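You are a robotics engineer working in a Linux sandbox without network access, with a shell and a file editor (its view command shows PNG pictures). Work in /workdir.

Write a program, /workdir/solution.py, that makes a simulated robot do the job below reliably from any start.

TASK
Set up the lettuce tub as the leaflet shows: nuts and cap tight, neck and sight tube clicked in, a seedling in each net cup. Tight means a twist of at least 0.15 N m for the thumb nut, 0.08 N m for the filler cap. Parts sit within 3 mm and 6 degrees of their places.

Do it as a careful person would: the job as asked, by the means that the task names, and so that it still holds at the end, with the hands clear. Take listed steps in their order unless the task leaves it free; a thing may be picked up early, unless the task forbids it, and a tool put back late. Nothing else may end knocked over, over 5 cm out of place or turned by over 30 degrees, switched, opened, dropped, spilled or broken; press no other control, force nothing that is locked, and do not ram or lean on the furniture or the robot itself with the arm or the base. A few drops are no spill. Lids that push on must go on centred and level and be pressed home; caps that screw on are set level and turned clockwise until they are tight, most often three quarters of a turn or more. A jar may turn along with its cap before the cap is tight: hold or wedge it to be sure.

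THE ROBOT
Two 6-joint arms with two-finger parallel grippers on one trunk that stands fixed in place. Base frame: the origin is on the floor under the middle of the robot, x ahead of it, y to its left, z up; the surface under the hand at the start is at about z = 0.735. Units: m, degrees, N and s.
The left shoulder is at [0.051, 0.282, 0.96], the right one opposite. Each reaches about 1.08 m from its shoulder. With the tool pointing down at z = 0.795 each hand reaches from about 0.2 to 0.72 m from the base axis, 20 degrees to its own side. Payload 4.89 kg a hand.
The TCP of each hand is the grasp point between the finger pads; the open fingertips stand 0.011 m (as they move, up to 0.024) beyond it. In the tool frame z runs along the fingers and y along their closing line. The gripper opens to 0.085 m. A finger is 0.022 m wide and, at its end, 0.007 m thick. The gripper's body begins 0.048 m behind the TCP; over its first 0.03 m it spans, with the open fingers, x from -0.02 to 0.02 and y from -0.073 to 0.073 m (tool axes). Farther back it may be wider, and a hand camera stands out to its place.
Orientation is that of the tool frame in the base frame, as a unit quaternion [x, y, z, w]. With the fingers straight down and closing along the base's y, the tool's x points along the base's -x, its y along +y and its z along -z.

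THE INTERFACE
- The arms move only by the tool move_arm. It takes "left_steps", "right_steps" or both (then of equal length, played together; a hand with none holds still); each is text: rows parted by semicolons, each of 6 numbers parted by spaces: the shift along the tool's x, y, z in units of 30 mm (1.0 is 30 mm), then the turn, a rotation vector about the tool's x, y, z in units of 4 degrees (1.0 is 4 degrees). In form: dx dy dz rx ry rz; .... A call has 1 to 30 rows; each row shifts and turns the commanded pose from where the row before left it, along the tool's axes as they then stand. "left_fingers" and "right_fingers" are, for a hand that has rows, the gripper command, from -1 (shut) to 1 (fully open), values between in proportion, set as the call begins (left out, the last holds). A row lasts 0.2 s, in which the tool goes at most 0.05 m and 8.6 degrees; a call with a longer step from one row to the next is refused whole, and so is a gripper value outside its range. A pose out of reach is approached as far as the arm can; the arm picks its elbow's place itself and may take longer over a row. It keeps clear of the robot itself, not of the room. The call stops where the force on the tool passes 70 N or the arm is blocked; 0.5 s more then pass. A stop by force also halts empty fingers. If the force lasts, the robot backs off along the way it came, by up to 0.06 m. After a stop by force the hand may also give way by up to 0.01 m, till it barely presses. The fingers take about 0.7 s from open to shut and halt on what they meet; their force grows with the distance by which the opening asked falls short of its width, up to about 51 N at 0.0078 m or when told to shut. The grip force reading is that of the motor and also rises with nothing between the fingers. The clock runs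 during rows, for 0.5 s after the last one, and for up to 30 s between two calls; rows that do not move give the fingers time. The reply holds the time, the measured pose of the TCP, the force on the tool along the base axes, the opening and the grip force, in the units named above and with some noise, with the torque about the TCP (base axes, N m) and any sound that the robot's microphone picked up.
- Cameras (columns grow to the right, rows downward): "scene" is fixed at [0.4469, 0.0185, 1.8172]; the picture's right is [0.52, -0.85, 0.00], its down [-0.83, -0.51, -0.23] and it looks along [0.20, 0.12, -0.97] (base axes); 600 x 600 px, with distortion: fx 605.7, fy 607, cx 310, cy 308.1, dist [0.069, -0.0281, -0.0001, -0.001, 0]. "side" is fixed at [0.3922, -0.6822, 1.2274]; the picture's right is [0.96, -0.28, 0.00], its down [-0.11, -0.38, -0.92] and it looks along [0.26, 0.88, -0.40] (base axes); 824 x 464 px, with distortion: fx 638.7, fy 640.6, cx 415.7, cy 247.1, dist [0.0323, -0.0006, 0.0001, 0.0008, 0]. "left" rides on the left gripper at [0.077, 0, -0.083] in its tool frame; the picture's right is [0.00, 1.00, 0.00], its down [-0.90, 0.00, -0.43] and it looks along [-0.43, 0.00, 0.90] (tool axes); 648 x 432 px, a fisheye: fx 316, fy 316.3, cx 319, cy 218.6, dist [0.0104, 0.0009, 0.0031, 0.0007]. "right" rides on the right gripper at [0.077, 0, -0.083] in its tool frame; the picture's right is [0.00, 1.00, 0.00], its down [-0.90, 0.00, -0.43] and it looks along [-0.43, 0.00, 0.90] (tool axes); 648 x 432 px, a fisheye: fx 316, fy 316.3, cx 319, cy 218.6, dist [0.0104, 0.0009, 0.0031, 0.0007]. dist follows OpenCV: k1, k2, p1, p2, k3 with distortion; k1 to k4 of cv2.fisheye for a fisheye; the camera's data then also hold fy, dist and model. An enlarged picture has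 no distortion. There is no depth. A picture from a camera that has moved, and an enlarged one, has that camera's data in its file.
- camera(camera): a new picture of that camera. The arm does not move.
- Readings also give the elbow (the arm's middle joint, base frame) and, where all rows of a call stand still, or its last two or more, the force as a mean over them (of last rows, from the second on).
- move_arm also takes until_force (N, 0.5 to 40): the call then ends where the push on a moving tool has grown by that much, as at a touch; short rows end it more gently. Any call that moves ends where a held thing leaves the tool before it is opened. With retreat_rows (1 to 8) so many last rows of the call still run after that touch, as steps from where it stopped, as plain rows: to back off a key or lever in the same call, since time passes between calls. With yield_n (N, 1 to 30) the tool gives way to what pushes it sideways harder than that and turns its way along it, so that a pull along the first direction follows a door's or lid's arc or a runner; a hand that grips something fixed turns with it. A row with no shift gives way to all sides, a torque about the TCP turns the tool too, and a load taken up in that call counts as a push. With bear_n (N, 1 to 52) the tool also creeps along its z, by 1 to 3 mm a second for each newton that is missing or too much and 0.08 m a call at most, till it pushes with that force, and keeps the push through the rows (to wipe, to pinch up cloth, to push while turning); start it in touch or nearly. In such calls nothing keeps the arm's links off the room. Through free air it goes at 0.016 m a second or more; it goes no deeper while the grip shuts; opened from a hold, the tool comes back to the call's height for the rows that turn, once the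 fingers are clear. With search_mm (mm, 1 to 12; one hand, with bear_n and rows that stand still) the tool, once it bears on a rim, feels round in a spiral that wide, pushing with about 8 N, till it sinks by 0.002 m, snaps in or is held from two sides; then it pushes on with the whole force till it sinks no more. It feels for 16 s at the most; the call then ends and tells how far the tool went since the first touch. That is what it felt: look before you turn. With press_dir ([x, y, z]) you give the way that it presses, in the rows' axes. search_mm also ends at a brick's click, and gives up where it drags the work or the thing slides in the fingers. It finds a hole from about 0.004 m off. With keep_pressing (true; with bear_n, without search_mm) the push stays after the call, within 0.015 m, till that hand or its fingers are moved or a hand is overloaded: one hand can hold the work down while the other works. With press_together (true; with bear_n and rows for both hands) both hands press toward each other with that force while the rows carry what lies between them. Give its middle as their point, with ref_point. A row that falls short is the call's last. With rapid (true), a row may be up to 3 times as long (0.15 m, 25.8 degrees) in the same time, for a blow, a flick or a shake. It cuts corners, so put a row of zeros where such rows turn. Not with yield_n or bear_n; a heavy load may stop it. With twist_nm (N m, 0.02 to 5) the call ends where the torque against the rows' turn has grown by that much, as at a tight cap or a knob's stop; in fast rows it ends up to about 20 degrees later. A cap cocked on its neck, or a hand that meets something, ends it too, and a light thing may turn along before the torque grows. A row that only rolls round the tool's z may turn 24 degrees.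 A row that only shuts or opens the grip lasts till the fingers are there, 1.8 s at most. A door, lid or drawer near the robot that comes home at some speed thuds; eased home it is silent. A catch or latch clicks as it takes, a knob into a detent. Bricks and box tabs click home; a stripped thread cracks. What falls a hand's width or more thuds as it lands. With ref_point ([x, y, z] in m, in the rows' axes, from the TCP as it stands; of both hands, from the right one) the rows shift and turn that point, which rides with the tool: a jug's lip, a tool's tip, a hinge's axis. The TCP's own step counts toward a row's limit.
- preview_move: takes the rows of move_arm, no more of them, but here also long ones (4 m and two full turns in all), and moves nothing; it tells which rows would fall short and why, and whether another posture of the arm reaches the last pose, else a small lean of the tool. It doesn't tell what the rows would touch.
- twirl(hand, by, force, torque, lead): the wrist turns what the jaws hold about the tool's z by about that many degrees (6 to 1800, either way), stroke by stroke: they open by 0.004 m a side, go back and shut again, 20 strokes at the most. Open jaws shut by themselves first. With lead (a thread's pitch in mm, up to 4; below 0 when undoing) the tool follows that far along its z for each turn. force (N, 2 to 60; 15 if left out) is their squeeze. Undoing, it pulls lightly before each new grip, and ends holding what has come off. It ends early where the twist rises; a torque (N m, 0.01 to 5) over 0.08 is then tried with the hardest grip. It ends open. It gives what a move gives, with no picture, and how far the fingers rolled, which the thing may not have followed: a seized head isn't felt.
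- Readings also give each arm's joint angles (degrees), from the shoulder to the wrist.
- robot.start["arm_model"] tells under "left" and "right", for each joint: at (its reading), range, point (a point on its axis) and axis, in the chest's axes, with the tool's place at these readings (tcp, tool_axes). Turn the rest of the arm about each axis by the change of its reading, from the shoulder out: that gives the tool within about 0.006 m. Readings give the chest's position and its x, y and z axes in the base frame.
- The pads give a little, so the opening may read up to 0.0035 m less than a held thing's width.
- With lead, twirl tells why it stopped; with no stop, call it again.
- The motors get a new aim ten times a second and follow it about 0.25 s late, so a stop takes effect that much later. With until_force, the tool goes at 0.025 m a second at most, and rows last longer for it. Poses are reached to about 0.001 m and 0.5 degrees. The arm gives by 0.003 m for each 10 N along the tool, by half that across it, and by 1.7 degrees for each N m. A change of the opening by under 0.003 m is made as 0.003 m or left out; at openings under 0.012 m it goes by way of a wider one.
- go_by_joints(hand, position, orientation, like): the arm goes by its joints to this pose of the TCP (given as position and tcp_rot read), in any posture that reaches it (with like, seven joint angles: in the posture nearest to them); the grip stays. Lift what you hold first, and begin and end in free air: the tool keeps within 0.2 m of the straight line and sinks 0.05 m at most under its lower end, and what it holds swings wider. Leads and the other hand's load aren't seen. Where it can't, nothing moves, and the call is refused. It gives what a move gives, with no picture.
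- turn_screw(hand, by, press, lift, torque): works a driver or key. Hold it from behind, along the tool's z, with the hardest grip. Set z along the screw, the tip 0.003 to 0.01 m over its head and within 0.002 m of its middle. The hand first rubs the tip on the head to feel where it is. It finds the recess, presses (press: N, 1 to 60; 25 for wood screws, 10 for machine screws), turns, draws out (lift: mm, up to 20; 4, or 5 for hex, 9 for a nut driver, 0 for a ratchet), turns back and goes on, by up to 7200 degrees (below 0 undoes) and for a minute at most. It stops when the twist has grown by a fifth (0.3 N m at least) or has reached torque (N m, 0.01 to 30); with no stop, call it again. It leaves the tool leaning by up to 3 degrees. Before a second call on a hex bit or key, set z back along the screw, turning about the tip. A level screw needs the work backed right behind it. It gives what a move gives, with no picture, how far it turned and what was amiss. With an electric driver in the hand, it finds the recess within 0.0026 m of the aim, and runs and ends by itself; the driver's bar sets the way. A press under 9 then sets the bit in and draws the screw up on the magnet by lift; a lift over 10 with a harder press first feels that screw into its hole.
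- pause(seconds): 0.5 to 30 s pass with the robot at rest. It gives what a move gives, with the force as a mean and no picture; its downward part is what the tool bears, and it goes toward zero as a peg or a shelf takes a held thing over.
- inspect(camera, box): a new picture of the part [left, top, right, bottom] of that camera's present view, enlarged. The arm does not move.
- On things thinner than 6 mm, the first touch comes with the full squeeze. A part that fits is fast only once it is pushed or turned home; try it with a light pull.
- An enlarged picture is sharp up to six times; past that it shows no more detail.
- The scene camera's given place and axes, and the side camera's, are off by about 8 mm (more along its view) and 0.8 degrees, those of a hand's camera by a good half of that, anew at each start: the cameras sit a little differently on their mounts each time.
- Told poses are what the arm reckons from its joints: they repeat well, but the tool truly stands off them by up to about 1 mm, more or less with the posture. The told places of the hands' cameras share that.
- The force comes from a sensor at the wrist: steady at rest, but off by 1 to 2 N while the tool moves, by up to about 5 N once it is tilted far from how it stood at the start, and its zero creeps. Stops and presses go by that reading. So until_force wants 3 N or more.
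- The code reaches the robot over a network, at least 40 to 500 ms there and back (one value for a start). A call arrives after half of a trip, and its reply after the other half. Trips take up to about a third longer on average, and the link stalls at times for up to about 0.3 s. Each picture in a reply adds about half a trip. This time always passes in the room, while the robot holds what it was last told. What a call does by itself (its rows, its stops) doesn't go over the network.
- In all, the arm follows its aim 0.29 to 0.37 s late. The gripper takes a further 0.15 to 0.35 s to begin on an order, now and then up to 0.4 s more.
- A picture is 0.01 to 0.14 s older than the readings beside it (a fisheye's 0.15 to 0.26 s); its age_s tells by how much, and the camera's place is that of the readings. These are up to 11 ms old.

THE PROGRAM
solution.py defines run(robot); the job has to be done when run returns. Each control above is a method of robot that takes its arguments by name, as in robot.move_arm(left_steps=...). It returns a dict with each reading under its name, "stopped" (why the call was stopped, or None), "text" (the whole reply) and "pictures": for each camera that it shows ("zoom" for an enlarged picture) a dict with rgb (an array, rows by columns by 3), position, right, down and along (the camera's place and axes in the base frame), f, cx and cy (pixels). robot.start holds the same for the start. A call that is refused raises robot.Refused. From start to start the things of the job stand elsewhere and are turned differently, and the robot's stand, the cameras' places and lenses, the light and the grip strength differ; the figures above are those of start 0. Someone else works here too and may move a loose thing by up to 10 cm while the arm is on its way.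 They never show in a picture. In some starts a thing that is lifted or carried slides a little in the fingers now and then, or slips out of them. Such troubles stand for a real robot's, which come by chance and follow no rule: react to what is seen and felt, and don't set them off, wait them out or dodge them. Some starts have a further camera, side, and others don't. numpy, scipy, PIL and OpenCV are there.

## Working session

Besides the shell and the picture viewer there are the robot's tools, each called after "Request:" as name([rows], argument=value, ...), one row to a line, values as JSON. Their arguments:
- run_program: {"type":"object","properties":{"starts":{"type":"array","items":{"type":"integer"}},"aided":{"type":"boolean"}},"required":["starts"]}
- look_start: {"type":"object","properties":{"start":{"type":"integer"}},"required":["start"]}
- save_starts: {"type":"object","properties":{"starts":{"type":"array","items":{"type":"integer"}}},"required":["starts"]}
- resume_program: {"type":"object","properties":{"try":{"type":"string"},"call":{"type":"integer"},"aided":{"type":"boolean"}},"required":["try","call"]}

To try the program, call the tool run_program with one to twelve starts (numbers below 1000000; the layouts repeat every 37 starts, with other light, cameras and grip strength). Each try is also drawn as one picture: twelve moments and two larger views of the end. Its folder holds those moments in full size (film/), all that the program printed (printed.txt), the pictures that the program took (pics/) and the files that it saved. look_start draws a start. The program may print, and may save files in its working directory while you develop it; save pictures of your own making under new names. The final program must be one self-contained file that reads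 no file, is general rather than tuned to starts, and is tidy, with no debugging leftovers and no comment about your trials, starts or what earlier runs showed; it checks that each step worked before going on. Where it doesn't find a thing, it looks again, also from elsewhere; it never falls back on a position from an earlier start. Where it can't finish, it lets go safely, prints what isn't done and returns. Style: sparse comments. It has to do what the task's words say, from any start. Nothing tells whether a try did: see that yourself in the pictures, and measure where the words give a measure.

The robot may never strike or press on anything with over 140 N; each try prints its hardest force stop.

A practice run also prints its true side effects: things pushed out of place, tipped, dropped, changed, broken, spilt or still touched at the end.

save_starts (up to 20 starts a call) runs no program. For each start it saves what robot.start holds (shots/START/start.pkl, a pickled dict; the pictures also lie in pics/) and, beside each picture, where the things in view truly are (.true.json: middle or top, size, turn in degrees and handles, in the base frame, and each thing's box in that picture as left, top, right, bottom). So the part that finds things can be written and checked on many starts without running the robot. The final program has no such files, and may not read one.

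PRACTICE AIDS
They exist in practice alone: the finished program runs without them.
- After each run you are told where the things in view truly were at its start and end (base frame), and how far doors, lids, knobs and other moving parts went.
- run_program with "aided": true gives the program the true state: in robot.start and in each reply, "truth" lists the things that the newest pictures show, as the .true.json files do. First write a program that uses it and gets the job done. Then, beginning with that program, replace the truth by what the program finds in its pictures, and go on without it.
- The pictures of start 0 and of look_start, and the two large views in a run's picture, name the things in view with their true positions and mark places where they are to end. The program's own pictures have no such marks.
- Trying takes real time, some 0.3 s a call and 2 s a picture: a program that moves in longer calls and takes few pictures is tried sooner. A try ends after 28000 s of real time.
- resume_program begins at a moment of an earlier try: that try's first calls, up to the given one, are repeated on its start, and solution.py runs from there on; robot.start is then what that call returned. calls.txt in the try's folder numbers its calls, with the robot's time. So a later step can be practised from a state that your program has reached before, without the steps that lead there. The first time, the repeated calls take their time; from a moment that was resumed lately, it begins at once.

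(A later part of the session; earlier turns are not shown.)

```bash
cd /workdir && cat src/0_base.py src/1_shapes.py
```

```text
"""Sets up the lettuce tub in the leaflet's order, with the two hand cameras as the only eyes."""
import re
from contextlib import suppress
from copy import copy
from functools import lru_cache
from itertools import product

import cv2
import numpy as np
from scipy.ndimage import gaussian_filter1d
from scipy.spatial.transform import Rotation

MM = 0.001
UP = np.array([0.0, 0.0, 1.0])
RNG = np.random.default_rng(0)


class Trouble(Exception):
    """A step did not work."""


# ---------------------------------------------------------------- geometry

def norm(v):
    return np.linalg.norm(v, axis=-1)


def unit(v):
    return v / np.maximum(norm(v), 1e-12)[..., None]


def dot(a, b):
    return np.sum(a * b, axis=-1)


def turn(vector):
    """Rotation matrices of rotation vectors in degrees."""
    return Rotation.from_rotvec(vector, degrees=True).as_matrix()


def turn_of(matrix):
    return Rotation.from_matrix(matrix).as_rotvec(degrees=True)


def angle(a, b):
    return np.degrees(np.arctan2(norm(np.cross(a, b)), dot(a, b)))


def frame(z, x):
    """Axes with this z, and with x as near to the given one as can be."""
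    z, x = np.broadcast_arrays(unit(z), x)
    y = unit(np.cross(z, x + [1e-7, 2e-7, 0]))
    return np.stack([np.cross(y, z), y, z], -1)


def heading(degrees):
    a = np.radians(degrees)
    return np.stack([np.cos(a), np.sin(a), 0 * a], -1)


def leaning(tilt, azimuth):
    t = np.radians(tilt)
    return np.sin(t)[..., None] * heading(azimuth) + np.cos(t)[..., None] * UP


def placed(points, p, R):
    """Points given in a frame, or in each of many frames, in the base frame."""
    return points @ np.swapaxes(R, -1, -2) + p[..., None, :]


# ---------------------------------------------------------------- shapes

# In the plane of log(red / green) and log(blue / green) each colour is a wedge: its direction, its half
# width at grey, how fast it widens, and its range, which is longer in shade. Then its log(lightness).
COLOURS = {
    'black': (125, 0.07, 0, (-0.12, 0.03), (-9, -0.22)),
    'dark': (200, 9, 0, (-9, 9), (-9, -0.8)),
    'soil': (-43, 0.05, 0.08, (0.08, 0.145), (-9, -0.3)),
    'leaf': (246, 0.0, 0.3, (0.25, 9), (-9, 9)),
    'green': (208, 0.0, 0.33, (0.25, 9), (-9, 9)),
    'yellow': (272, 0.0, 0.33, (0.2, 9), (-1.3, 9)),
    'orange': (-44, 0.0, 0.35, (0.39, 9), (-1.6, 9)),
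    'white': (125, 0.095, 0, (-0.11, 0.15), (-0.55, 9)),
    'blue': (133, 0.05, 0.2, (0.2, 9), (-9, 9)),
}
TABLE_HUE = (-0.157, 0, -0.05)
BLACK, DARK, SOIL, LEAF, GREEN, YELLOW, ORANGE, WHITE, BLUE, PIT = range(len(COLOURS) + 1)


def spread(weights, n):
    """n indices, spread in proportion to the weights."""
    total = np.cumsum(weights)
    return np.searchsorted(total, (np.arange(n) + 0.5) / n * total[-1])


class Lathe:
    """A solid of revolution about its z, given by its section: radius and height in mm."""

    def __init__(self, name, section, colours, rests=(), slotted=()):
        self.name, self.rests, self.slotted = name, rests, slotted
        self.section = np.array(section) * MM
        self.colours = np.resize(colours, len(section))
        self.palette = np.setdiff1d(self.colours, (DARK, PIT))
        self.radius, self.height = self.section.max(0)
        self.middle = UP * self.height / 2
        solid = np.zeros((1100, 300), np.uint8)
        cv2.fillPoly(solid, [np.round(self.section * 1e4 + [0, 20]).astype(np.int32)], 1)
        self.solid = solid > 0
        self.core = cv2.erode(solid, np.ones((3, 3), np.uint8)) > 0
        self.hull = np.array([r * heading(a) + h * UP for r, h in self.section for a in np.arange(0.0, 360, 24)])
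        around = np.pad(solid[::5, ::5], ((156, 160), (0, 160)))
        self.distances = cv2.distanceTransform(1 - around, cv2.DIST_L2, 0) / 2 - 0.25

    def distance(self, local):
        """How far points are from the solid, in mm and up to about 80."""
        rows, columns = self.distances.shape
        return self.distances[np.clip(2 * local[..., 2] + 160.5, 0, rows - 1).astype(int),
                              np.clip(2 * norm(local[..., :2]) + 0.5, 0, columns - 1).astype(int)]

    def sole(self, tilt):
        """Height of the middle over a level top that it rests on."""
        t = np.radians(np.asarray(tilt))[..., None]
        r, h = self.section.T
        return np.max(r * np.sin(t) + (self.height / 2 - h) * np.cos(t), -1)

    def surface(self, face, along, around):
        """Points, outward normals, and tangents round and along the axis."""
        start = self.section[face]
        dr, dh = (np.roll(self.section, -1, 0) - self.section)[face].T
        out = heading(around)
        points = (start[:, 0] + along * dr)[:, None] * out + (start[:, 1] + along * dh)[:, None] * UP
        normal = unit(dh[:, None] * out - dr[:, None] * UP)
        return points, normal, np.cross(UP, out), unit(dr[:, None] * out + dh[:, None] * UP)

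    def crosses(self, solid, points, rays, steps):
        trail = points[:, None] + rays[:, None] * steps[:, None]
        r = np.clip(norm(trail[..., :2]) * 1e4 + 0.5, 0, 299).astype(int)
        h = np.clip(trail[..., 2] * 1e4 + 20.5, 0, 1099).astype(int)
        return solid[h, r].any(1)

    @lru_cache(None)
    def look(self, tilt):
        """Edges, and spots within and round the outline, seen from this tilt towards x."""
        eye = self.middle + 0.2 * leaning(tilt, 0.0)
        steps = np.geomspace(0.4 * MM, self.height + self.radius, 50)
        edges, faces = [], []
        for i, ((r, h), (r2, h2)) in enumerate(zip(self.section, np.roll(self.section, -1, 0))):
            n = int(r * 3000)
            edges += [(i, 0, 360 * k / n, 0) for k in range(n)]
            n = int(np.hypot(r2 - r, h2 - h) / (2 * MM)) + 1
            faces += [(i, (k + 0.5) / n, a + 7 * k, np.hypot(r2 - r, h2 - h) * (r + r2) / n)
                      for k in range(n) for a in range(0, 360, 15)]
            cosine = (r + (r2 - r) / (h2 - h) * (eye[2] - h)) / max(eye[0], 1e-9) if h2 > h + MM else 2
            if abs(cosine) < 1:
                edges += [(i, (k + 0.5) / n, s * np.degrees(np.arccos(cosine)), 1) for k in range(n) for s in (-1, 1)]
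        face, along, around, limb = np.array(edges).T
        points, _, ring, line = self.surface(face.astype(int), along, around)
        tangent = np.where(limb[:, None] > 0, line, ring)
        rays = unit(eye - points)
        side = unit(np.cross(tangent, rays))
        filled = [self.crosses(self.solid, points + s * 0.6 * MM * side, rays, np.r_[-steps, steps]) for s in (-1, 1)]
        outward = side * (1.0 * filled[0] - filled[1])[:, None]
        colour = np.where(self.colours == DARK, self.colours[0], self.colours)
        colour = np.where(np.roll(colour, 1) == PIT, PIT, colour)[face.astype(int)]
        outward[colour == PIT] = heading(around[colour == PIT])
        seen = ~self.crosses(self.core, points, rays, steps) & (norm(np.cross(tangent, rays)) > 0.25)
        seen &= colour != LEAF
        outward[dot(outward, (points - self.middle) * [1, 1, 0.01]) < -0.1 * MM] = 0
        rim = spread(seen * norm(outward) * norm(np.cross(tangent, rays)) + 1e-9, 36)
        outer = points[rim] + outward[rim] * np.resize([1.5 * MM, 3 * MM], (36, 1)), colour[rim]
        edges = [v[seen] for v in (points, tangent, outward, colour)]

        face, along, around, area = np.array(faces).T
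        points, normal, _, _ = self.surface(face.astype(int), along, around)
        rays = unit(eye - points)
        shown = area * (np.maximum(dot(normal, rays), 0) * ~self.crosses(self.core, points, rays, steps) + 1e-6)
        shown[np.isin(face, self.slotted)] /= 8
        colour = self.colours[face.astype(int)]
        inner = spread(shown / np.sqrt(np.bincount(colour, shown)[colour]), 48)
        return edges, (np.r_[points[inner], outer[0]], np.r_[colour[inner], outer[1]])

    def facing(self, p, R, eye):
        sight = eye - p - R[..., 2] * self.height / 2
        return 4 * np.round(angle(sight, R[..., 2]) / 4).astype(int), frame(R[..., 2], sight)

    def edges(self, p, R, eye):
        """Points, tangents, outward directions (zero within the outline) and colours."""
        tilt, axes = self.facing(p, R, eye)
        points, tangent, outward, colour = self.look(int(tilt))[0]
        return placed(points, p, axes), tangent @ axes.T, outward @ axes.T, colour

    def spots(self, p, R, eye):
        """For many poses: 48 points that show the given colours, then 36 that do not."""
        tilt, axes = self.facing(p, R, eye)
        tilts, index = np.unique(tilt, return_inverse=True)
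        points, colour = map(np.array, zip(*[self.look(int(t))[1] for t in tilts]))
        return placed(points[index], p, axes), colour[index]


def outline(half_x, half_y):
    """Points and outward normals round a rectangle given in mm."""
    points, normals = [], []
    for side, (depth, half) in enumerate([(half_x, half_y), (half_y, half_x)] * 2):
        out, along = heading(90.0 * side), heading(90.0 * side + 90)
        for t in np.linspace(9 - half, half - 9, int(half / 3)):
            points.append(depth * out + t * along)
            normals.append(out)
    return np.array(points) * MM, np.array(normals)


def circle(x, y, radius):
    """Points and inward normals round a hole given in mm."""
    out = heading(np.linspace(0, 360, int(14 + radius), endpoint=False))
    return ([x, y, 0] + radius * out) * MM, -out


def box_distance(local, box):
    """How far points are from a box given by its ranges of x, y and z."""
    beyond = np.maximum(np.array(box[::2]) - local, local - np.array(box[1::2]))
    return norm(np.maximum(beyond, 0)) + np.minimum(beyond.max(-1), 0)


class Plate:
    """A box with its top at its own z = 0, given in mm by half its length and width and by its depth."""

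    def __init__(self, name, colour, size, holes=(), lathes=(), boxes=()):
        x, y, depth = size
        self.name, self.colour, self.lathes = name, colour, lathes
        self.middle, self.radius = np.zeros(3), np.hypot(x, y) * MM
        self.boxes = boxes or [(-x, x, -y, y, -depth, 0)]
        self.hull = np.array(list(product(np.linspace(-x, x, 9), np.linspace(-y, y, 13), (0, -depth)))) * MM
        rim, outward = outline(x, y)
        self.rim, self.outward = map(np.concatenate, zip((rim, outward), *[circle(*hole) for hole in holes]))
        inner = np.array(list(product(np.linspace(5 - x, x - 5, 7), np.linspace(5 - y, y - 5, 9), [0])))
        for *at, radius in holes:
            inner = inner[norm(inner[:, :2] - at) > radius + 3]
        gaps = np.array([(*at, 0) for *at, radius in holes if radius > 5] * 2).reshape(-1, 3)
        outer = (rim + 5 * MM * outward)[spread(np.ones(len(rim)), 36 - len(gaps))]
        self.marks = np.r_[inner[spread(np.ones(len(inner)), 48)] * MM, gaps * MM, outer]

    def distance(self, local):
        return np.min([box_distance(local, box) for box in self.boxes], 0)

    def edges(self, p, R, eye):
        sight = (eye - p) @ R
        clean = dot(sight - self.rim, self.outward) < 0
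        out = self.outward[clean] @ R.T
        found = [(placed(self.rim[clean], p, R), np.cross(R[:, 2], out), out, np.full(len(out), self.colour))]
        for lathe, place in self.lathes:
            points, tangent, outward, colour = lathe.edges(p + R @ place * MM, R, eye)
            seen = (points - p) @ R[:, 2] > -15 * MM
            found.append([v[seen] for v in (points, tangent, 0 * outward, colour)])
        return [np.concatenate(v) for v in zip(*found)]

    def spots(self, p, R, eye):
        return placed(self.marks, p, R), np.full((len(p), len(self.marks)), self.colour)


STUDS = [(0, 128), (0, -128)]
RING_AT, NECK_AT = (-52, -100), (52, -100)
CUPS_AT = list(product((46, -46), (88, 26, -36)))
THREAD = 6  # mm that a nut or the cap runs down

STUD = Lathe('stud', [(0, 0), (8.6, 0), (8.6, 30), (3.1, 30), (3.1, 45.8), (2.1, 46.8), (0, 46.8)], BLUE)
TUB = Plate('tub', BLUE, (85.05, 139.8, 71), lathes=[(STUD, (*at, -29)) for at in STUDS],
            boxes=[(-85, -80, -140, 140, -71, 1), (80, 85, -140, 140, -71, 1), (-85, 85, -140, -135, -71, 1),
                   (-85, 85, 135, 140, -71, 1), (-9, 9, 119, 137, -71, 1), (-9, 9, -137, -119, -71, 1),
                   (-3, 3, 125, 131, 0, 18), (-3, 3, -131, -125, 0, 18), (-85, 85, -140, 140, -71, -67.5)])
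LID = Plate('lid', WHITE, (87, 142, 4),
            holes=[(*at, 3.5) for at in STUDS] + [(*at, 21) for at in CUPS_AT] + [(*NECK_AT, 12.1), (*RING_AT, 7.4)],
            boxes=[(-87, 87, -142, 142, -4, 0), (-6, 6, -31, 31, 0, 24)])
LEAFLET = Plate('leaflet', WHITE, (148.5, 210, 1), boxes=[(-154, 158, -218, 218, -130, 5)])

FLOAT = Lathe('float', [(0, 0), (15, 0), (15, 26.3), (12.1, 29.4), (2.5, 29.4), (2.5, 94.5), (0, 97)], ORANGE,
              rests=(0, 95))
NUT = Lathe('thumb nut', [(0, 0), (3.2, 0), (8, 0), (8, 3), (12.6, 3), (12.6, 15), (3.2, 15), (0, 15)],
            [PIT] + [BLACK] * 5 + [PIT] * 2, rests=(0, 20, 45, 90, 135, 180))
TUBE = Lathe('sight tube', [(5, 0), (7.2, 0), (7.2, 5.9), (11.6, 5.9), (11.6, 11.1), (9, 11.1), (9, 30.8), (9, 50.9),
                            (9, 63), (8, 64), (0, 64), (0, 58), (5, 58)], WHITE, rests=(0, 93))
NECK = Lathe('filler neck', [(9.85, 0), (11.9, 0), (11.9, 7.5), (18.1, 7.5), (18.1, 10.4), (12.85, 10.4), (12.85, 25),
                             (9.85, 25)], [GREEN] * 7 + [DARK], rests=(0, 25, 50, 110, 180))
CAP = Lathe('filler cap', [(13.3, 0), (17.4, 0), (17.4, 14.2), (16.6, 15.3), (0, 15.3), (0, 13.3), (13.3, 13.3)],
            YELLOW, rests=(0, 22, 90, 180))
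CUP = Lathe('net cup', [(0, 0), (14.6, 0), (21.3, 34.4), (26, 34.4), (26, 36.9), (23.5, 36.9), (23.5, 46.4),
                        (20.4, 46.4), (19.2, 33), (13, 3), (0, 3)], BLACK, rests=(0, 20, 72, 180), slotted=(1, 8))
SEEDLING = Lathe('seedling', [(0, 0), (12.2, 0), (17.4, 50.7), (6, 50.7), (15, 70), (8, 80), (0, 80)],
                 [SOIL] * 3 + [LEAF] * 3 + [SOIL], rests=(0, 84))
CROWN = Lathe('leaves', [(0, 58), (10, 58), (21, 70), (21, 79), (12, 84), (0, 84)], LEAF)

# what shows of a cup in the lid, and of a seedling in a cup
COLLAR = Lathe('net cup', [(20.4, 34.4), (26, 34.4), (26, 36.9), (23.5, 36.9), (23.5, 46.4), (20.4, 46.4)], DARK)
SPROUT = Lathe('seedling', [(0, 45), (16.8, 45), (17.4, 50.7), (6, 50.7), (15, 70), (8, 80), (0, 80)],
               SEEDLING.colours)
MARKS = {FLOAT: FLOAT, CUP: COLLAR, SEEDLING: SPROUT}


class Thing:
    """A shape with its place p and axes R, how well it matched a picture, and how coarse that was."""

    def __init__(self, shape, p, R):
        self.shape, self.p, self.R = shape, p, R
        self.score, self.grain = 0.0, np.inf

    @property
    def axis(self):
        return self.R[:, 2]

    @property
    def tilt(self):
        return angle(self.axis, UP)

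    @property
    def middle(self):
        return self.p + self.R @ self.shape.middle

    @property
    def hull(self):
        return placed(self.shape.hull, self.p, self.R)

    def at(self, x, y, z):
        return self.p + self.R @ [x, y, z] * MM

    def local(self, points):
        return (points - self.p) @ self.R / MM

    def distance(self, points):
        return self.shape.distance(self.local(points))

    def seen_from(self, p, R):
        return Thing(self.shape, (self.p - p) @ R, R.T @ self.R)

    def carried_by(self, p, R):
        return Thing(self.shape, p + R @ self.p, R @ self.R)

    def move_with(self, before, after):
        moved = self.seen_from(before.p, before.R).carried_by(after.p, after.R)
        self.p, self.R = moved.p, moved.R

    def overlaps(self, other):
        return norm(self.middle - other.middle) < 0.7 * (self.shape.radius + other.shape.radius)

    def meets(self, other):
        """Whether the two cannot both be where they are thought to be."""
        core = self.p + np.linspace(0.2, 0.8, 7)[:, None] * self.shape.height * self.axis
        return other.distance(core).min() < 4

    def copy(self, shape=None):
        return Thing(shape or self.shape, self.p, self.R)
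```

```bash
cd /workdir && cat src/2_vision.py
```

```text
# ---------------------------------------------------------------- vision

CAMERA_AT = np.array([77, 0, -83]) * MM
CAMERA_AXES = turn([0, -25.5, 0]) @ turn([0, 0, 90])
UNSURE = 0.35


def tip_depth(width):
    """How far the fingertips stand beyond the TCP."""
    return 0.0245 - 0.05715 + np.sqrt(0.05715 ** 2 - (width / 2 - 0.0054) ** 2)


class Camera:
    """What is learnt of a hand camera: how it sits off its told place, and its colour cast."""

    def __init__(self):
        self.shift, self.twist, self.cast = np.zeros(3), np.eye(3), np.zeros(3)


class View:
    """An enlarged picture from a hand camera."""

    def __init__(self, picture, camera, width):
        self.camera, self.width = camera, width
        self.rgb = np.ascontiguousarray(picture['rgb'], np.uint8)
        self.f, self.centre = picture['f'], np.array([picture['cx'], picture['cy']]) - 0.5
        self.told_eye = np.array(picture['position'])
        self.told_axes = frame(np.array(picture['along']), np.array(picture['right']))
        self.tool_R = self.told_axes @ CAMERA_AXES.T
        self.tool_p = self.told_eye - self.tool_R @ CAMERA_AT
        self.weigh()

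    @property
    def eye(self):
        return self.told_eye + self.told_axes @ self.camera.shift

    @property
    def axes(self):
        return self.told_axes @ self.camera.twist

    def project(self, points):
        local = (points - self.eye) @ self.axes
        return local[..., :2] * (self.f / np.maximum(local[..., 2:], 0.01)) + self.centre

    def rays(self, pixels):
        return unit(np.insert((pixels - self.centre) / self.f, 2, 1, -1)) @ self.axes.T

    def index(self, pixels):
        """Rows and columns; what lies outside the picture falls on its border."""
        column, row = np.moveaxis(np.clip(pixels + 0.5, 0, np.array(self.rgb.shape[1::-1]) - 1).astype(int), -1, 0)
        return row, column

    def cover(self, mask, points):
        pixels = np.clip(self.project(points), -9000, 9000).astype(np.int32)
        cv2.fillConvexPoly(mask, cv2.convexHull(pixels), 1)
        return mask

    def screen(self, things):
        """From now on what lies within the outlines of these things counts as hidden."""
        self.hidden = self.blind.astype(np.uint8)
        for thing in things:
            self.cover(self.hidden, thing.hull)

    def grain(self, thing):
        return norm(thing.middle - self.eye) / self.f / max(self.shows(thing), 0.01) ** 4

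    def allows(self, thing):
        """Whether the thing shows where it is thought to be, or may be hidden there."""
        return likeness(thing.shape, thing.p[None], thing.R[None], [self])[0] > 0.65 * self.shows(thing) - 0.2

    def shows(self, thing):
        """The share of a thing that is in plain sight."""
        points = thing.shape.spots(thing.p[None], thing.R[None], self.eye)[0][0, :48]
        return 1 - self.hidden[self.index(self.project(points))].mean()

    def log(self):
        return np.log(cv2.GaussianBlur(self.rgb.astype(np.float32), (0, 0), 0.8) + 12)

    def weigh(self):
        """Marks what the fingers hide, and rates how well each pixel shows each colour."""
        blind = np.pad(np.zeros(np.array(self.rgb.shape[:2]) - 6, np.uint8), 3, constant_values=1)
        y, z = self.width / 2 / MM, tip_depth(self.width) / MM
        for side in (-1, 1):
            for half, corners in ((12, [(y - 1, z + 1), (y + 9, z + 1), (y + 16, z - 20), (y - 1, z - 38)]),
                                  (15, [(y - 1, z - 38), (y + 16, z - 20), (y + 33, z - 48), (68, -80), (10, -80)])):
                points = np.array([(s * half, side * a, b) for a, b in corners for s in (-1, 1)]) * MM
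                self.cover(blind, placed(points, self.tool_p, self.tool_R))
        self.blind, self.hidden = blind > 0, blind
        red, green, blue = np.moveaxis(self.log() - self.camera.cast.astype(np.float32), -1, 0)
        light = (red + green + blue) / 3
        red, blue, light = red - green, blue - green, light - np.percentile(light[~self.blind][::7], 70)
        self.evidence = np.empty((PIT + 1, *light.shape), np.uint8)
        size = int(0.009 * self.f / (self.eye[2] - 0.75)) | 1
        pits = cv2.morphologyEx(light, cv2.MORPH_BLACKHAT, np.ones((size, size)))
        self.evidence[PIT] = 255 * np.clip((pits - 0.1) / 0.25, 0, 1)
        for layer, (hue, width, widening, strength, lightness) in zip(self.evidence, COLOURS.values()):
            c, s, _ = heading(hue).tolist()
            along, across = c * red + s * blue, np.abs(c * blue - s * red)
            margin = np.min([width + widening * along - across, along - strength[0], strength[1] - along - 0.15 * light,
                             (light - lightness[0]) / 6, (lightness[1] - light) / 6], 0)
            layer[:] = 255 * np.clip(0.5 + margin / 0.05, 0, 1)

    def tell_from_shade(self, thing):
        """Narrows what counts as soil to the hue of a lying plug, which is less yellow than wood in shade."""
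        if thing.shape is not SEEDLING or thing.tilt < 30:
            return
        hue, soil = cv2.GaussianBlur(self.log() @ [0.68, -1.41, 0.73], (0, 0), 2), self.evidence[SOIL]
        own = hue[self.cover(np.zeros_like(soil), thing.hull) * soil > 128]
        if len(own):
            soil[:] = np.clip(255 * (hue - np.percentile(own, 70) + 0.038) / 0.02, 0, soil)

    def sample(self, pixels):
        x, y = np.moveaxis(pixels.astype(np.float32), -1, 0)
        return cv2.remap(self.rgb, x, y, cv2.INTER_LINEAR, borderMode=cv2.BORDER_REPLICATE).astype(np.float32)


def balance(views, table):
    """Sets their camera's colour cast from points on the bare table."""
    shades = []
    for view in views:
        index = view.index(view.project(table))
        shades.append(view.log()[index][~view.blind[index]])
    shades = np.concatenate(shades)
    views[0].camera.cast = np.median(shades - shades[:, 1:2], 0) - TABLE_HUE
    for view in views:
        view.weigh()


def likeness(shape, p, R, views):
    """For many poses, how well the shape's colours fill its outline and stop there."""
    total = 0
    for view in views:
        points, colour = shape.spots(p, R, view.eye)
        index = view.index(view.project(points))
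        evidence = np.where(view.hidden[index], UNSURE, view.evidence[(colour, *index)] / 255)
        beyond = evidence[:, 48:] * np.where(colour[:, 48:] == SOIL, 0.35, 0.7)  # shadows pass for soil
        total = total + evidence[:, :48].mean(1) - beyond.mean(1)
    return total / len(views)


def settle(thing, views, slack, axes=np.eye(3)):
    """Shakes a thing into the pose of best likeness; slack is in mm along and degrees about the axes."""
    shape, mean, scatter = thing.shape, np.zeros(6), np.eye(6)
    for _ in range(5):
        steps = RNG.multivariate_normal(mean, scatter, 100)
        steps[0] = mean
        R = turn(steps[:, 3:] * slack[3:] @ axes.T) @ thing.R
        p = thing.middle + steps[:, :3] * slack[:3] @ axes.T * MM - R @ shape.middle
        scores = likeness(shape, p, R, views)
        best = np.argsort(0.01 * dot(steps, steps) - scores)[:15]
        mean, scatter = steps[best].mean(0), 0.7 * np.cov(steps[best].T) + 0.3 * scatter
    thing.p, thing.R, thing.score = p[best[0]], R[best[0]], scores[best[0]]


def match(thing, view, reach):
    """Finds the thing's edges in a view: points, normals of their planes of sight, weights, outline's length."""
    points, tangent, outward, colour = thing.shape.edges(thing.p, thing.R, view.eye)
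    pixels = view.project(points)
    keep = view.hidden[view.index(pixels)] == 0
    if not keep.any():
        return np.zeros((0, 3)), np.zeros((0, 3)), np.zeros(0), 0
    points, tangent, outward, colour, pixels = (v[keep] for v in (points, tangent, outward, colour, pixels))
    along = unit(view.project(points + 1e-4 * tangent) - pixels)
    across = along[:, ::-1] * [1, -1]
    facing = np.sign(dot(view.project(points + 1e-4 * outward) - pixels, across))
    span = max(reach * MM * view.f / norm(thing.middle - view.eye), 1.5)
    pitch = max(0.5, span / 12)
    t = pitch * np.arange(-int(span / pitch) - 8, int(span / pitch) + 9)
    line = pixels[:, None] + t[:, None] * across[:, None]
    shades = sum(view.sample(line + k * pitch * along[:, None]) for k in (-2, 0, 2)) / 3
    change = gaussian_filter1d(shades, 1.8, 1, 1) / np.sqrt(shades.mean(2, keepdims=True) + 20)
    evidence = view.evidence[(colour[:, None], *view.index(line))] / 255
    beyond = facing[:, None] * t > 0
    own, other = (np.einsum('nt,ntc->nc', w / w.sum(1, keepdims=True), shades)
                  for w in ((evidence ** 2 + 0.01) * (1.05 - beyond), ((1 - evidence) ** 2 + 0.01) * (0.05 + beyond)))
    key = other - own
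    key = unit(key - own * (dot(own, key) / (dot(own, own) + 3600))[:, None])  # blind to shading
    inner = facing[:, None] == 0
    slope = np.where(inner, norm(change), np.maximum(facing[:, None] * dot(change, key[:, None]), 0))
    drop = np.clip(-10 * facing[:, None] * gaussian_filter1d(evidence, 4, 1, 1), 0, 1)
    worth = np.minimum(slope / 0.3, 1) * np.where(inner, 0.5 if reach < 1.5 else 0.1, 0.15 + drop)
    peak = (slope >= np.roll(slope, 1, 1)) & (slope > np.roll(slope, -1, 1)) & (np.abs(t) <= span)
    worth = worth * (peak & (view.hidden[view.index(line)] == 0))
    i = np.clip(np.argmax(worth * np.sqrt(slope) * np.exp(-0.7 * (t / span) ** 2), 1), 1, len(t) - 2)
    row = np.arange(len(i))
    a, b, c = (slope[row, i + k] for k in (-1, 0, 1))
    found = t[i] + pitch * np.clip(0.5 * (a - c) / np.minimum(a - 2 * b + c, -1e-9), -1, 1)
    normal = unit(np.cross(view.rays(pixels + found[:, None] * across), tangent))
    return points, normal, worth[row, i], np.count_nonzero(facing)


def align(thing, views, slack, axes=np.eye(3), reaches=(3, 2, 1.2, 0.8, 0.6), camera=None):
    """Fits a thing's edges, and a camera's seat if one is given. Returns a rating of the fit, near 1 if good."""
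    start, unknowns = thing.copy(), 12 if camera else 6
    prior = np.diag(1 / np.r_[slack, 6, 6, 6, 1, 1, 1][:unknowns] ** 2)
    for reach in reaches:
        rows, gaps, worth, outline = [], [], [], 0
        for view in views:
            points, normal, weight, outer = match(thing, view, reach)
            outline += outer
            arm, sight = points - thing.middle, points - view.eye
            rows.append(np.c_[normal @ axes, np.radians(np.cross(arm, normal) @ axes / MM),
                              -normal @ view.told_axes, np.radians(np.cross(normal, sight) @ view.told_axes / MM)])
            gaps.append(dot(normal, sight) / MM)
            worth.append(weight)
        rows, gaps, worth = np.concatenate(rows)[:, :unknowns], np.concatenate(gaps), np.concatenate(worth)
        if len(gaps) < 12:
            return 0.0
        gone = np.r_[(thing.middle - start.middle) @ axes / MM, turn_of(thing.R @ start.R.T) @ axes]
        if camera:
            gone = np.r_[gone, camera.shift / MM, turn_of(camera.twist)]
        step = np.zeros(unknowns)
        for scale in (0.8, 0.4, 0.25, 0.25):
            weight = worth / (1 + ((gaps + rows @ step) / (scale * reach)) ** 2) * 1200 * len(views) / len(gaps)
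            step = -np.linalg.solve(rows.T * weight @ rows + prior, rows.T * weight @ gaps + prior @ gone)
        middle = thing.middle + axes @ step[:3] * MM
        thing.R = turn(axes @ step[3:6]) @ thing.R
        thing.p = middle - thing.R @ thing.shape.middle
        if camera:
            camera.shift, camera.twist = camera.shift + step[6:9] * MM, turn(step[9:]) @ camera.twist
    fits = np.minimum(worth / 0.3, 1) / (1 + ((gaps + rows @ step) / max(0.35, 0.4 * reach)) ** 2)
    return (np.sum(fits) - 0.3 * len(fits)) / (0.5 * max(outline, 12))


def locate(shape, centre, distance, yaws, views):
    """Finds a level plate within some distance of a point, and turned by one of the yaws."""
    steps = np.arange(-distance, distance, 0.012)
    x, y, yaw = np.array(list(product(steps, steps, yaws))).T
    p, R = centre + np.c_[x, y, 0 * x], turn(yaw[:, None] * UP)
    scores = np.concatenate([likeness(shape, p[i:i + 2000], R[i:i + 2000], views) for i in range(0, len(p), 2000)])
    thing = Thing(shape, p[np.argmax(scores)], R[np.argmax(scores)])
    settle(thing, views, np.array([6, 6, 0.1, 0.01, 0.01, 4]))
    return thing
```

```bash
cd /workdir && cat src/3_bench.py
```

```text
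# ---------------------------------------------------------------- the bench

# Boxes in mm from the middle of the tub's rim: their ranges of x, y and z.
TABLE = (-385, 430, -650, 550, -999, -79)
BOARD = (-120, 210, -430, 430, -99, -70)
BASIN = (-85, 85, -140, 140, -99, -66.5)
SOCKET = (157, 177, -384, -364, -99, -66.5)
CLOTH = (-95, 145, -650, -436, -99, -35)
RACK = (150, 190, -200, 200, -99, -60)
HOLDERS = [(150, 180, -308, -272, -99, -61), (147, 183, -397, -353, -99, -61)]
CLEATS = [(-100, -85, -82, 82, -99, -58), (85, 100, -82, 82, -99, -58), (-52, 52, -154, -140, -99, -58),
          (-52, 52, 140, 154, -99, -58)]
WALLS = [(425, 999, -999, 999, -999, 999), (-999, 999, 540, 999, -999, 999)]
FIXTURES = [TABLE, BOARD, CLOTH, RACK, *HOLDERS, *CLEATS, *WALLS]
LID_TOP = 6
COUNTS = {CUP: 6, SEEDLING: 6, FLOAT: 1, NECK: 1, CAP: 1, NUT: 2, TUBE: 1}
FLAT = np.array([1, 1, 0.005, 0.001, 0.001, 0.001])


def within(local, box, margin=0):
    x, y = local[..., 0], local[..., 1]
    return (x > box[0] - margin) & (x < box[1] + margin) & (y > box[2] - margin) & (y < box[3] + margin)


def tilted(tilts, step):
    """Axes with these tilts, towards all sides; and the tilt of each."""
    tilts, azimuths = np.array([(t, a) for t in tilts for a in range(0, 360, step if t % 180 else 360)], float).T
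    return frame(leaning(tilts, azimuths), heading(azimuths + 90)), tilts


class Bench:
    """What is known of the things on the table."""

    def __init__(self, tub):
        self.tub, self.lid, self.loose, self.fitted, self.missing = tub, None, [], [], None
        self.leaflet = Thing(LEAFLET, tub.at(305, 15, 54), tub.R @ turn([0, -61.5, 0]))

    @property
    def closed(self):
        return self.lid in self.fitted

    def all(self, shape):
        return [t for t in [self.lid] + self.loose if t and t.shape is shape]

    def done(self, shape):
        return [t for t in self.fitted if t.shape is shape]

    def goal(self, shape, at):
        base = self.lid if self.closed else self.tub
        return Thing(shape, base.at(*at), base.R)

    def ground(self, points):
        local = self.tub.local(points)
        places = [within(local, box) for box in (BASIN, SOCKET, BOARD)]
        heights = [LID_TOP if self.closed else BASIN[5], SOCKET[5], BOARD[5]]
        return self.tub.p[2] + MM * np.select(places, heights, TABLE[5])

    def clearance(self, points, *but):
        """How far points are from everything known, in mm and up to about 80."""
        local = self.tub.local(points)
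        low, high = local.reshape(-1, 3).min(0), local.reshape(-1, 3).max(0)
        found = np.full(points.shape[:-1], 99.0)
        for box in FIXTURES:
            if np.all(box[::2] < high + 30) and np.all(box[1::2] > low - 30):
                found = np.minimum(found, box_distance(local, box))
        things = {self.tub, self.leaflet, self.lid, *self.loose, *self.fitted} - {None, *but}
        for thing in things | {t.copy(CROWN) for t in things if t.shape is SEEDLING}:
            corners = self.tub.local(thing.hull)
            near = np.all((local > corners.min(0) - 80) & (local < corners.max(0) + 80), -1)
            found[near] = np.minimum(found[near], thing.distance(points[near]))
        return found

    def screen(self, view, thing=None):
        """Counts as hidden what the other known things may cover."""
        things = [t for t in self.loose + self.fitted if t is not thing]
        if thing and thing.middle[2] < self.tub.p[2]:
            view.screen(things)
        else:
            view.screen([t for t in things if t.shape is not LID and not (thing and t in self.done(CUP))])

    def cover_leaflet(self, view, mask):
        stand = [self.leaflet.at(-5, y, -150) for y in (-250, 250)]
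        return view.cover(mask, np.r_[1.05 * self.leaflet.hull - 0.05 * self.leaflet.p, stand])

    def find_leaflet(self, views):
        along = np.arange(-320, 320, 2)
        foot, white = np.array([self.leaflet.at(-135, y, 0) for y in along]), 0
        for view in views:
            view.screen([self.tub])
            index = view.index(view.project(foot))
            white = white + (view.evidence[WHITE][index] / 255 - 0.5) * ~view.blind[index]
        self.leaflet.p = self.leaflet.at(0, along[np.argmax(np.convolve(white, np.ones(210), 'same'))], 0)
        align(self.leaflet, views, np.array([5, 5, 0.1, 0.01, 0.01, 1]), reaches=(10, 6, 4, 2))

    def blind_to(self, shape, view):
        """The part of a view in which a shape cannot be made out."""
        mask = self.cover_leaflet(view, view.hidden.copy())
        for white in {self.tub, self.lid} - {None} if shape is TUBE else ():
            view.cover(mask, white.hull)
        return mask

    def guesses(self, shape, view):
        """Poses at rest for which the shape's middle lies among its colours."""
        shut = self.blind_to(shape, view)
        step = max(int(0.4 * min(shape.radius, 0.02) * view.f / (view.eye[2] - self.tub.p[2] + 0.07)), 3)
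        near = cv2.blur(view.evidence[shape.palette].max(0) * (1 - shut), (3 * step, 3 * step))
        return self.rests(shape, view, np.argwhere(near[::step, ::step] > 70)[:, ::-1] * float(step))

    def rests(self, shape, view, pixels):
        """The poses at rest in which the shape's middle shows at these pixels."""
        rays = view.rays(pixels)
        rays = rays[rays[:, 2] < -0.3][:, None]
        R, tilts = tilted(shape.rests, 30)
        floor = self.tub.p[2] + MM * (LID_TOP if self.closed else TABLE[5])
        for _ in range(3):
            middle = view.eye + rays * ((floor + shape.sole(tilts) - view.eye[2]) / rays[..., 2])[..., None]
            floor = self.ground(middle)
        local = self.tub.local(middle)
        seed, rest = np.nonzero(within(local, TABLE, -30) & ~within(local, CLOTH) & (local[..., 0] < 330))
        return middle[seed, rest] - R[rest] @ shape.middle, R[rest]

    def best_pose(self, shape, p, R, scores, views):
        """Tries the ways of resting near the best guess, and lets the edges choose."""
        middle, axis, stereo = p + R @ shape.middle, R[..., 2], len(views) > 1
        upright = (axis[:, 2] > 0.99) & (np.abs(p[:, 2] - self.ground(p)) < MM)
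        near = norm(middle - middle[np.argmax(scores)]) < 0.012 + shape.height / 4
        left, found = np.where(near & (scores > scores.max() - 0.35), 1 + scores + upright, -1), []
        while left.max() > 0 and len(found) < (8 if stereo else 4):
            i = np.argmax(left)
            left[upright if upright[i] else angle(axis, axis[i]) < (45 if stereo else 65)] = -1
            thing = Thing(shape, p[i], R[i])
            slack = 3 * FLAT if upright[i] else np.array([3, 3, 3 if stereo else 1, 10, 10, 10])
            settle(thing, views, slack)
            edges = align(thing, views, slack / (1 if stereo else 3), reaches=(2, 1.2, 0.9, 0.7)[:3 + stereo])
            thing.score = likeness(shape, thing.p[None], thing.R[None], views)[0]
            usual = 0.05 * (thing.tilt < 120) + upright[i] * (0.04 if stereo else 0.22)
            found.append((thing.score + 0.3 * edges + usual, thing))
        return max(found, key=lambda v: v[0])[1]

    def enough(self, shape):
        """The least likeness that counts as a find; it is less for a part that has long been missing."""
        return 0.45 if shape is self.missing else 0.55

    def keep(self, thing, view):
        self.screen(view, thing)
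        if not self.closed:
            view.cover(view.hidden, self.tub.hull)
        if view.allows(thing) and not any(thing.overlaps(other) for other in self.loose):
            self.loose.append(thing)

    def scan(self, view):
        """Brings the list of loose things up to date with a view."""
        known, self.loose = sorted(self.loose, key=lambda t: norm(t.middle - view.eye)), []
        view.screen([])
        for thing in [t for t in known if view.grain(t) > t.grain]:
            self.keep(thing, view)
        self.screen(view)
        guesses = {shape: self.guesses(shape, view) for shape, count in COUNTS.items() if count > len(self.done(shape))}
        for margin, shape in product((0.17, 0), guesses):
            (p, R), enough = guesses[shape], self.enough(shape) + margin
            while len(p):
                scores = likeness(shape, p, R, [view])
                p, R, scores = (v[scores > 0.3] for v in (p, R, scores))
                if not len(p) or scores.max() < enough - 0.2:
                    break
                thing = self.best_pose(shape, p, R, scores, [view])
                if thing.score < enough:
                    break
                thing.grain = view.grain(thing) * (0.85 / thing.score) ** 4
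                self.loose.append(thing)
                view.cover(view.hidden, thing.hull)
            guesses[shape] = p, R
        for thing in known:
            self.keep(thing, view)

    def stand_up(self, thing, views, floor):
        """Refits a thing as standing straight at a height."""
        thing.p, thing.R = thing.middle * [1, 1, 0] + floor * UP, frame(UP, thing.R[:, 0])
        align(thing, views, 2 * FLAT, reaches=(2, 1.2, 0.8, 0.6))

    def lay_down(self, thing):
        """Sets a thing on the ground if it seems to be sunk, or to float a little."""
        gap = np.min(thing.hull[:, 2] - self.ground(thing.hull))
        thing.p = thing.p - min(np.clip(gap, 0, 2.5 * MM), thing.hull[:, 2].min() - self.ground(thing.middle)) * UP

    def face_leaves(self, thing, views):
        """Turns a standing seedling's x along its longest leaves."""
        yaws = np.arange(0.0, 360, 10)
        tips = thing.p + MM * np.array([r * heading(yaws) + h * UP for r, h in product((15, 17, 19), (70, 74, 78))])
        leafy = np.min([view.evidence[LEAF][view.index(view.project(tips))] for view in views], 0).mean(0)
        x, y, _ = leafy @ heading(2 * yaws)
        thing.R = turn(np.degrees(np.arctan2(y, x)) / 2 * UP)

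    def study(self, thing, views):
        """Works out from two views how a thing lies."""
        shape = thing.shape
        self.loose = [t for t in self.loose if t is thing or t.score > thing.score or not t.meets(thing)]
        for view in views:
            self.screen(view, thing)
            if shape is TUBE:
                view.hidden = self.blind_to(shape, view)
            view.tell_from_shade(thing)
        p, R = map(np.concatenate, zip(self.guesses(shape, views[-1]), ([thing.p], [thing.R]),
                                       *[self.rests(shape, view, view.project(thing.middle[None])) for view in views]))
        near = norm(p + R @ shape.middle - thing.middle) < 0.015 + shape.height / 2
        p, R = p[near], R[near]
        sight = thing.middle - views[-1].eye
        p, R = np.r_[p, p + 6 * MM * sight / sight[2]], np.r_[R, R]
        found = self.best_pose(shape, p, R, likeness(shape, p, R, views), views)
        thing.p, thing.R, thing.score = found.p, found.R, found.score
        floor = min(self.ground(thing.p + 6 * MM * heading(np.arange(0.0, 360, 45))), key=lambda z: abs(z - thing.p[2]))
        if thing.tilt < 8 and abs(thing.p[2] - floor) < 8 * MM:
            self.stand_up(thing, views, self.ground(thing.p) if shape is SEEDLING else floor)
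            if shape is SEEDLING:
                self.face_leaves(thing, views)
        else:
            thing.R = frame(thing.axis, UP)
            self.lay_down(thing)

    def confirm(self, thing, view, earlier):
        """Refines a thing's pose with the last view before the grip."""
        before = thing.copy()
        self.screen(view, thing)
        if thing.shape is LID:
            align(thing, [view], np.array([3, 3, 0.5, 0.3, 0.3, 1]))
        elif thing.tilt < 1:
            settle(thing, [view], 1.5 * FLAT)
            self.stand_up(thing, [view], before.p[2])
        else:
            view.tell_from_shade(thing)
            align(thing, earlier + [view, view], np.array([2, 2, 2, 6, 6, 6]))
        thing.score = likeness(thing.shape, thing.p[None], thing.R[None], [view])[0]
        if thing.shape is not LID and thing.tilt >= 1:
            self.lay_down(thing)
        least = (self.enough(thing.shape) + 0.05) * view.shows(thing) - 0.1
        if thing.score < least or norm(thing.middle - before.middle) > 5 * MM:
            raise Trouble(f'the {thing.shape.name} is no longer where it was')

    def find_lid(self, views):
        """Looks for the lid on the table, and then on the tub."""
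        self.lid = None
        for height, screened in ((-55, [self.tub]), (18, [])):
            points, level = [], self.tub.at(0, 0, height)[2]
            for view in views:
                view.screen(screened)
                self.cover_leaflet(view, view.hidden)
                white = cv2.erode(view.evidence[WHITE] * (1 - view.hidden), np.ones((15, 15)))
                rays = view.rays(np.argwhere(white[::6, ::6] > 200)[:, ::-1] * 6.0)
                points.append(view.eye + rays * ((level - view.eye[2]) / rays[:, 2:]))
            points = np.concatenate(points)
            points = points[within(self.tub.local(points), TABLE, -45)]
            if len(points) > 100:
                lid = locate(LID, np.median(points, 0), 0.09, np.arange(0.0, 360, 6), views)
                if lid.score < 0.7 or not screened:
                    settle(lid, views, np.array([5, 5, 12, 8, 8, 3]))
                rating = align(lid, views, np.array([9, 9, 4, 3, 3, 5]), reaches=(9, 6, 4, 2.5, 1.5, 1))
                if lid.score + 0.2 * rating > 0.66:
                    self.lid = lid
                    return

    def track(self, goal, view, held):
        """Moves a goal with the cup or the lid that it lies in, to where a view shows that."""
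        if goal.shape is SEEDLING:
            base, riders = min(self.done(CUP), key=lambda t: norm(t.p - goal.p)).copy(COLLAR), [goal]
            slack, reaches = 2 * FLAT, (3, 2, 1.2, 0.8, 0.6)
            view.screen(self.done(SEEDLING) + [held.copy(CROWN)])
        else:
            base, riders = self.lid.copy(), self.fitted + [goal]
            slack, reaches = 3 * FLAT + [0, 0, 1.5, 0, 0, 1], (6, 4, 2.5, 1.5, 1, 0.7)
            self.screen(view)
        view.cover(view.hidden, held.hull)
        seen = base.copy()
        if align(seen, [view], slack, reaches=reaches) > 0.5 or goal.shape is SEEDLING:
            seen.p = seen.p * [1, 1, 0] + base.p * UP
            for thing in riders:
                thing.move_with(base, seen)

    def shows_in_place(self, goal, view):
        mark = goal.copy(MARKS[goal.shape])
        view.screen([t.copy(mark.shape) for t in self.done(goal.shape) if t is not goal])
        settle(mark, [view], 1.5 * FLAT)
        return mark.score > 0.55 and norm(mark.p - goal.p) < 5 * MM
```

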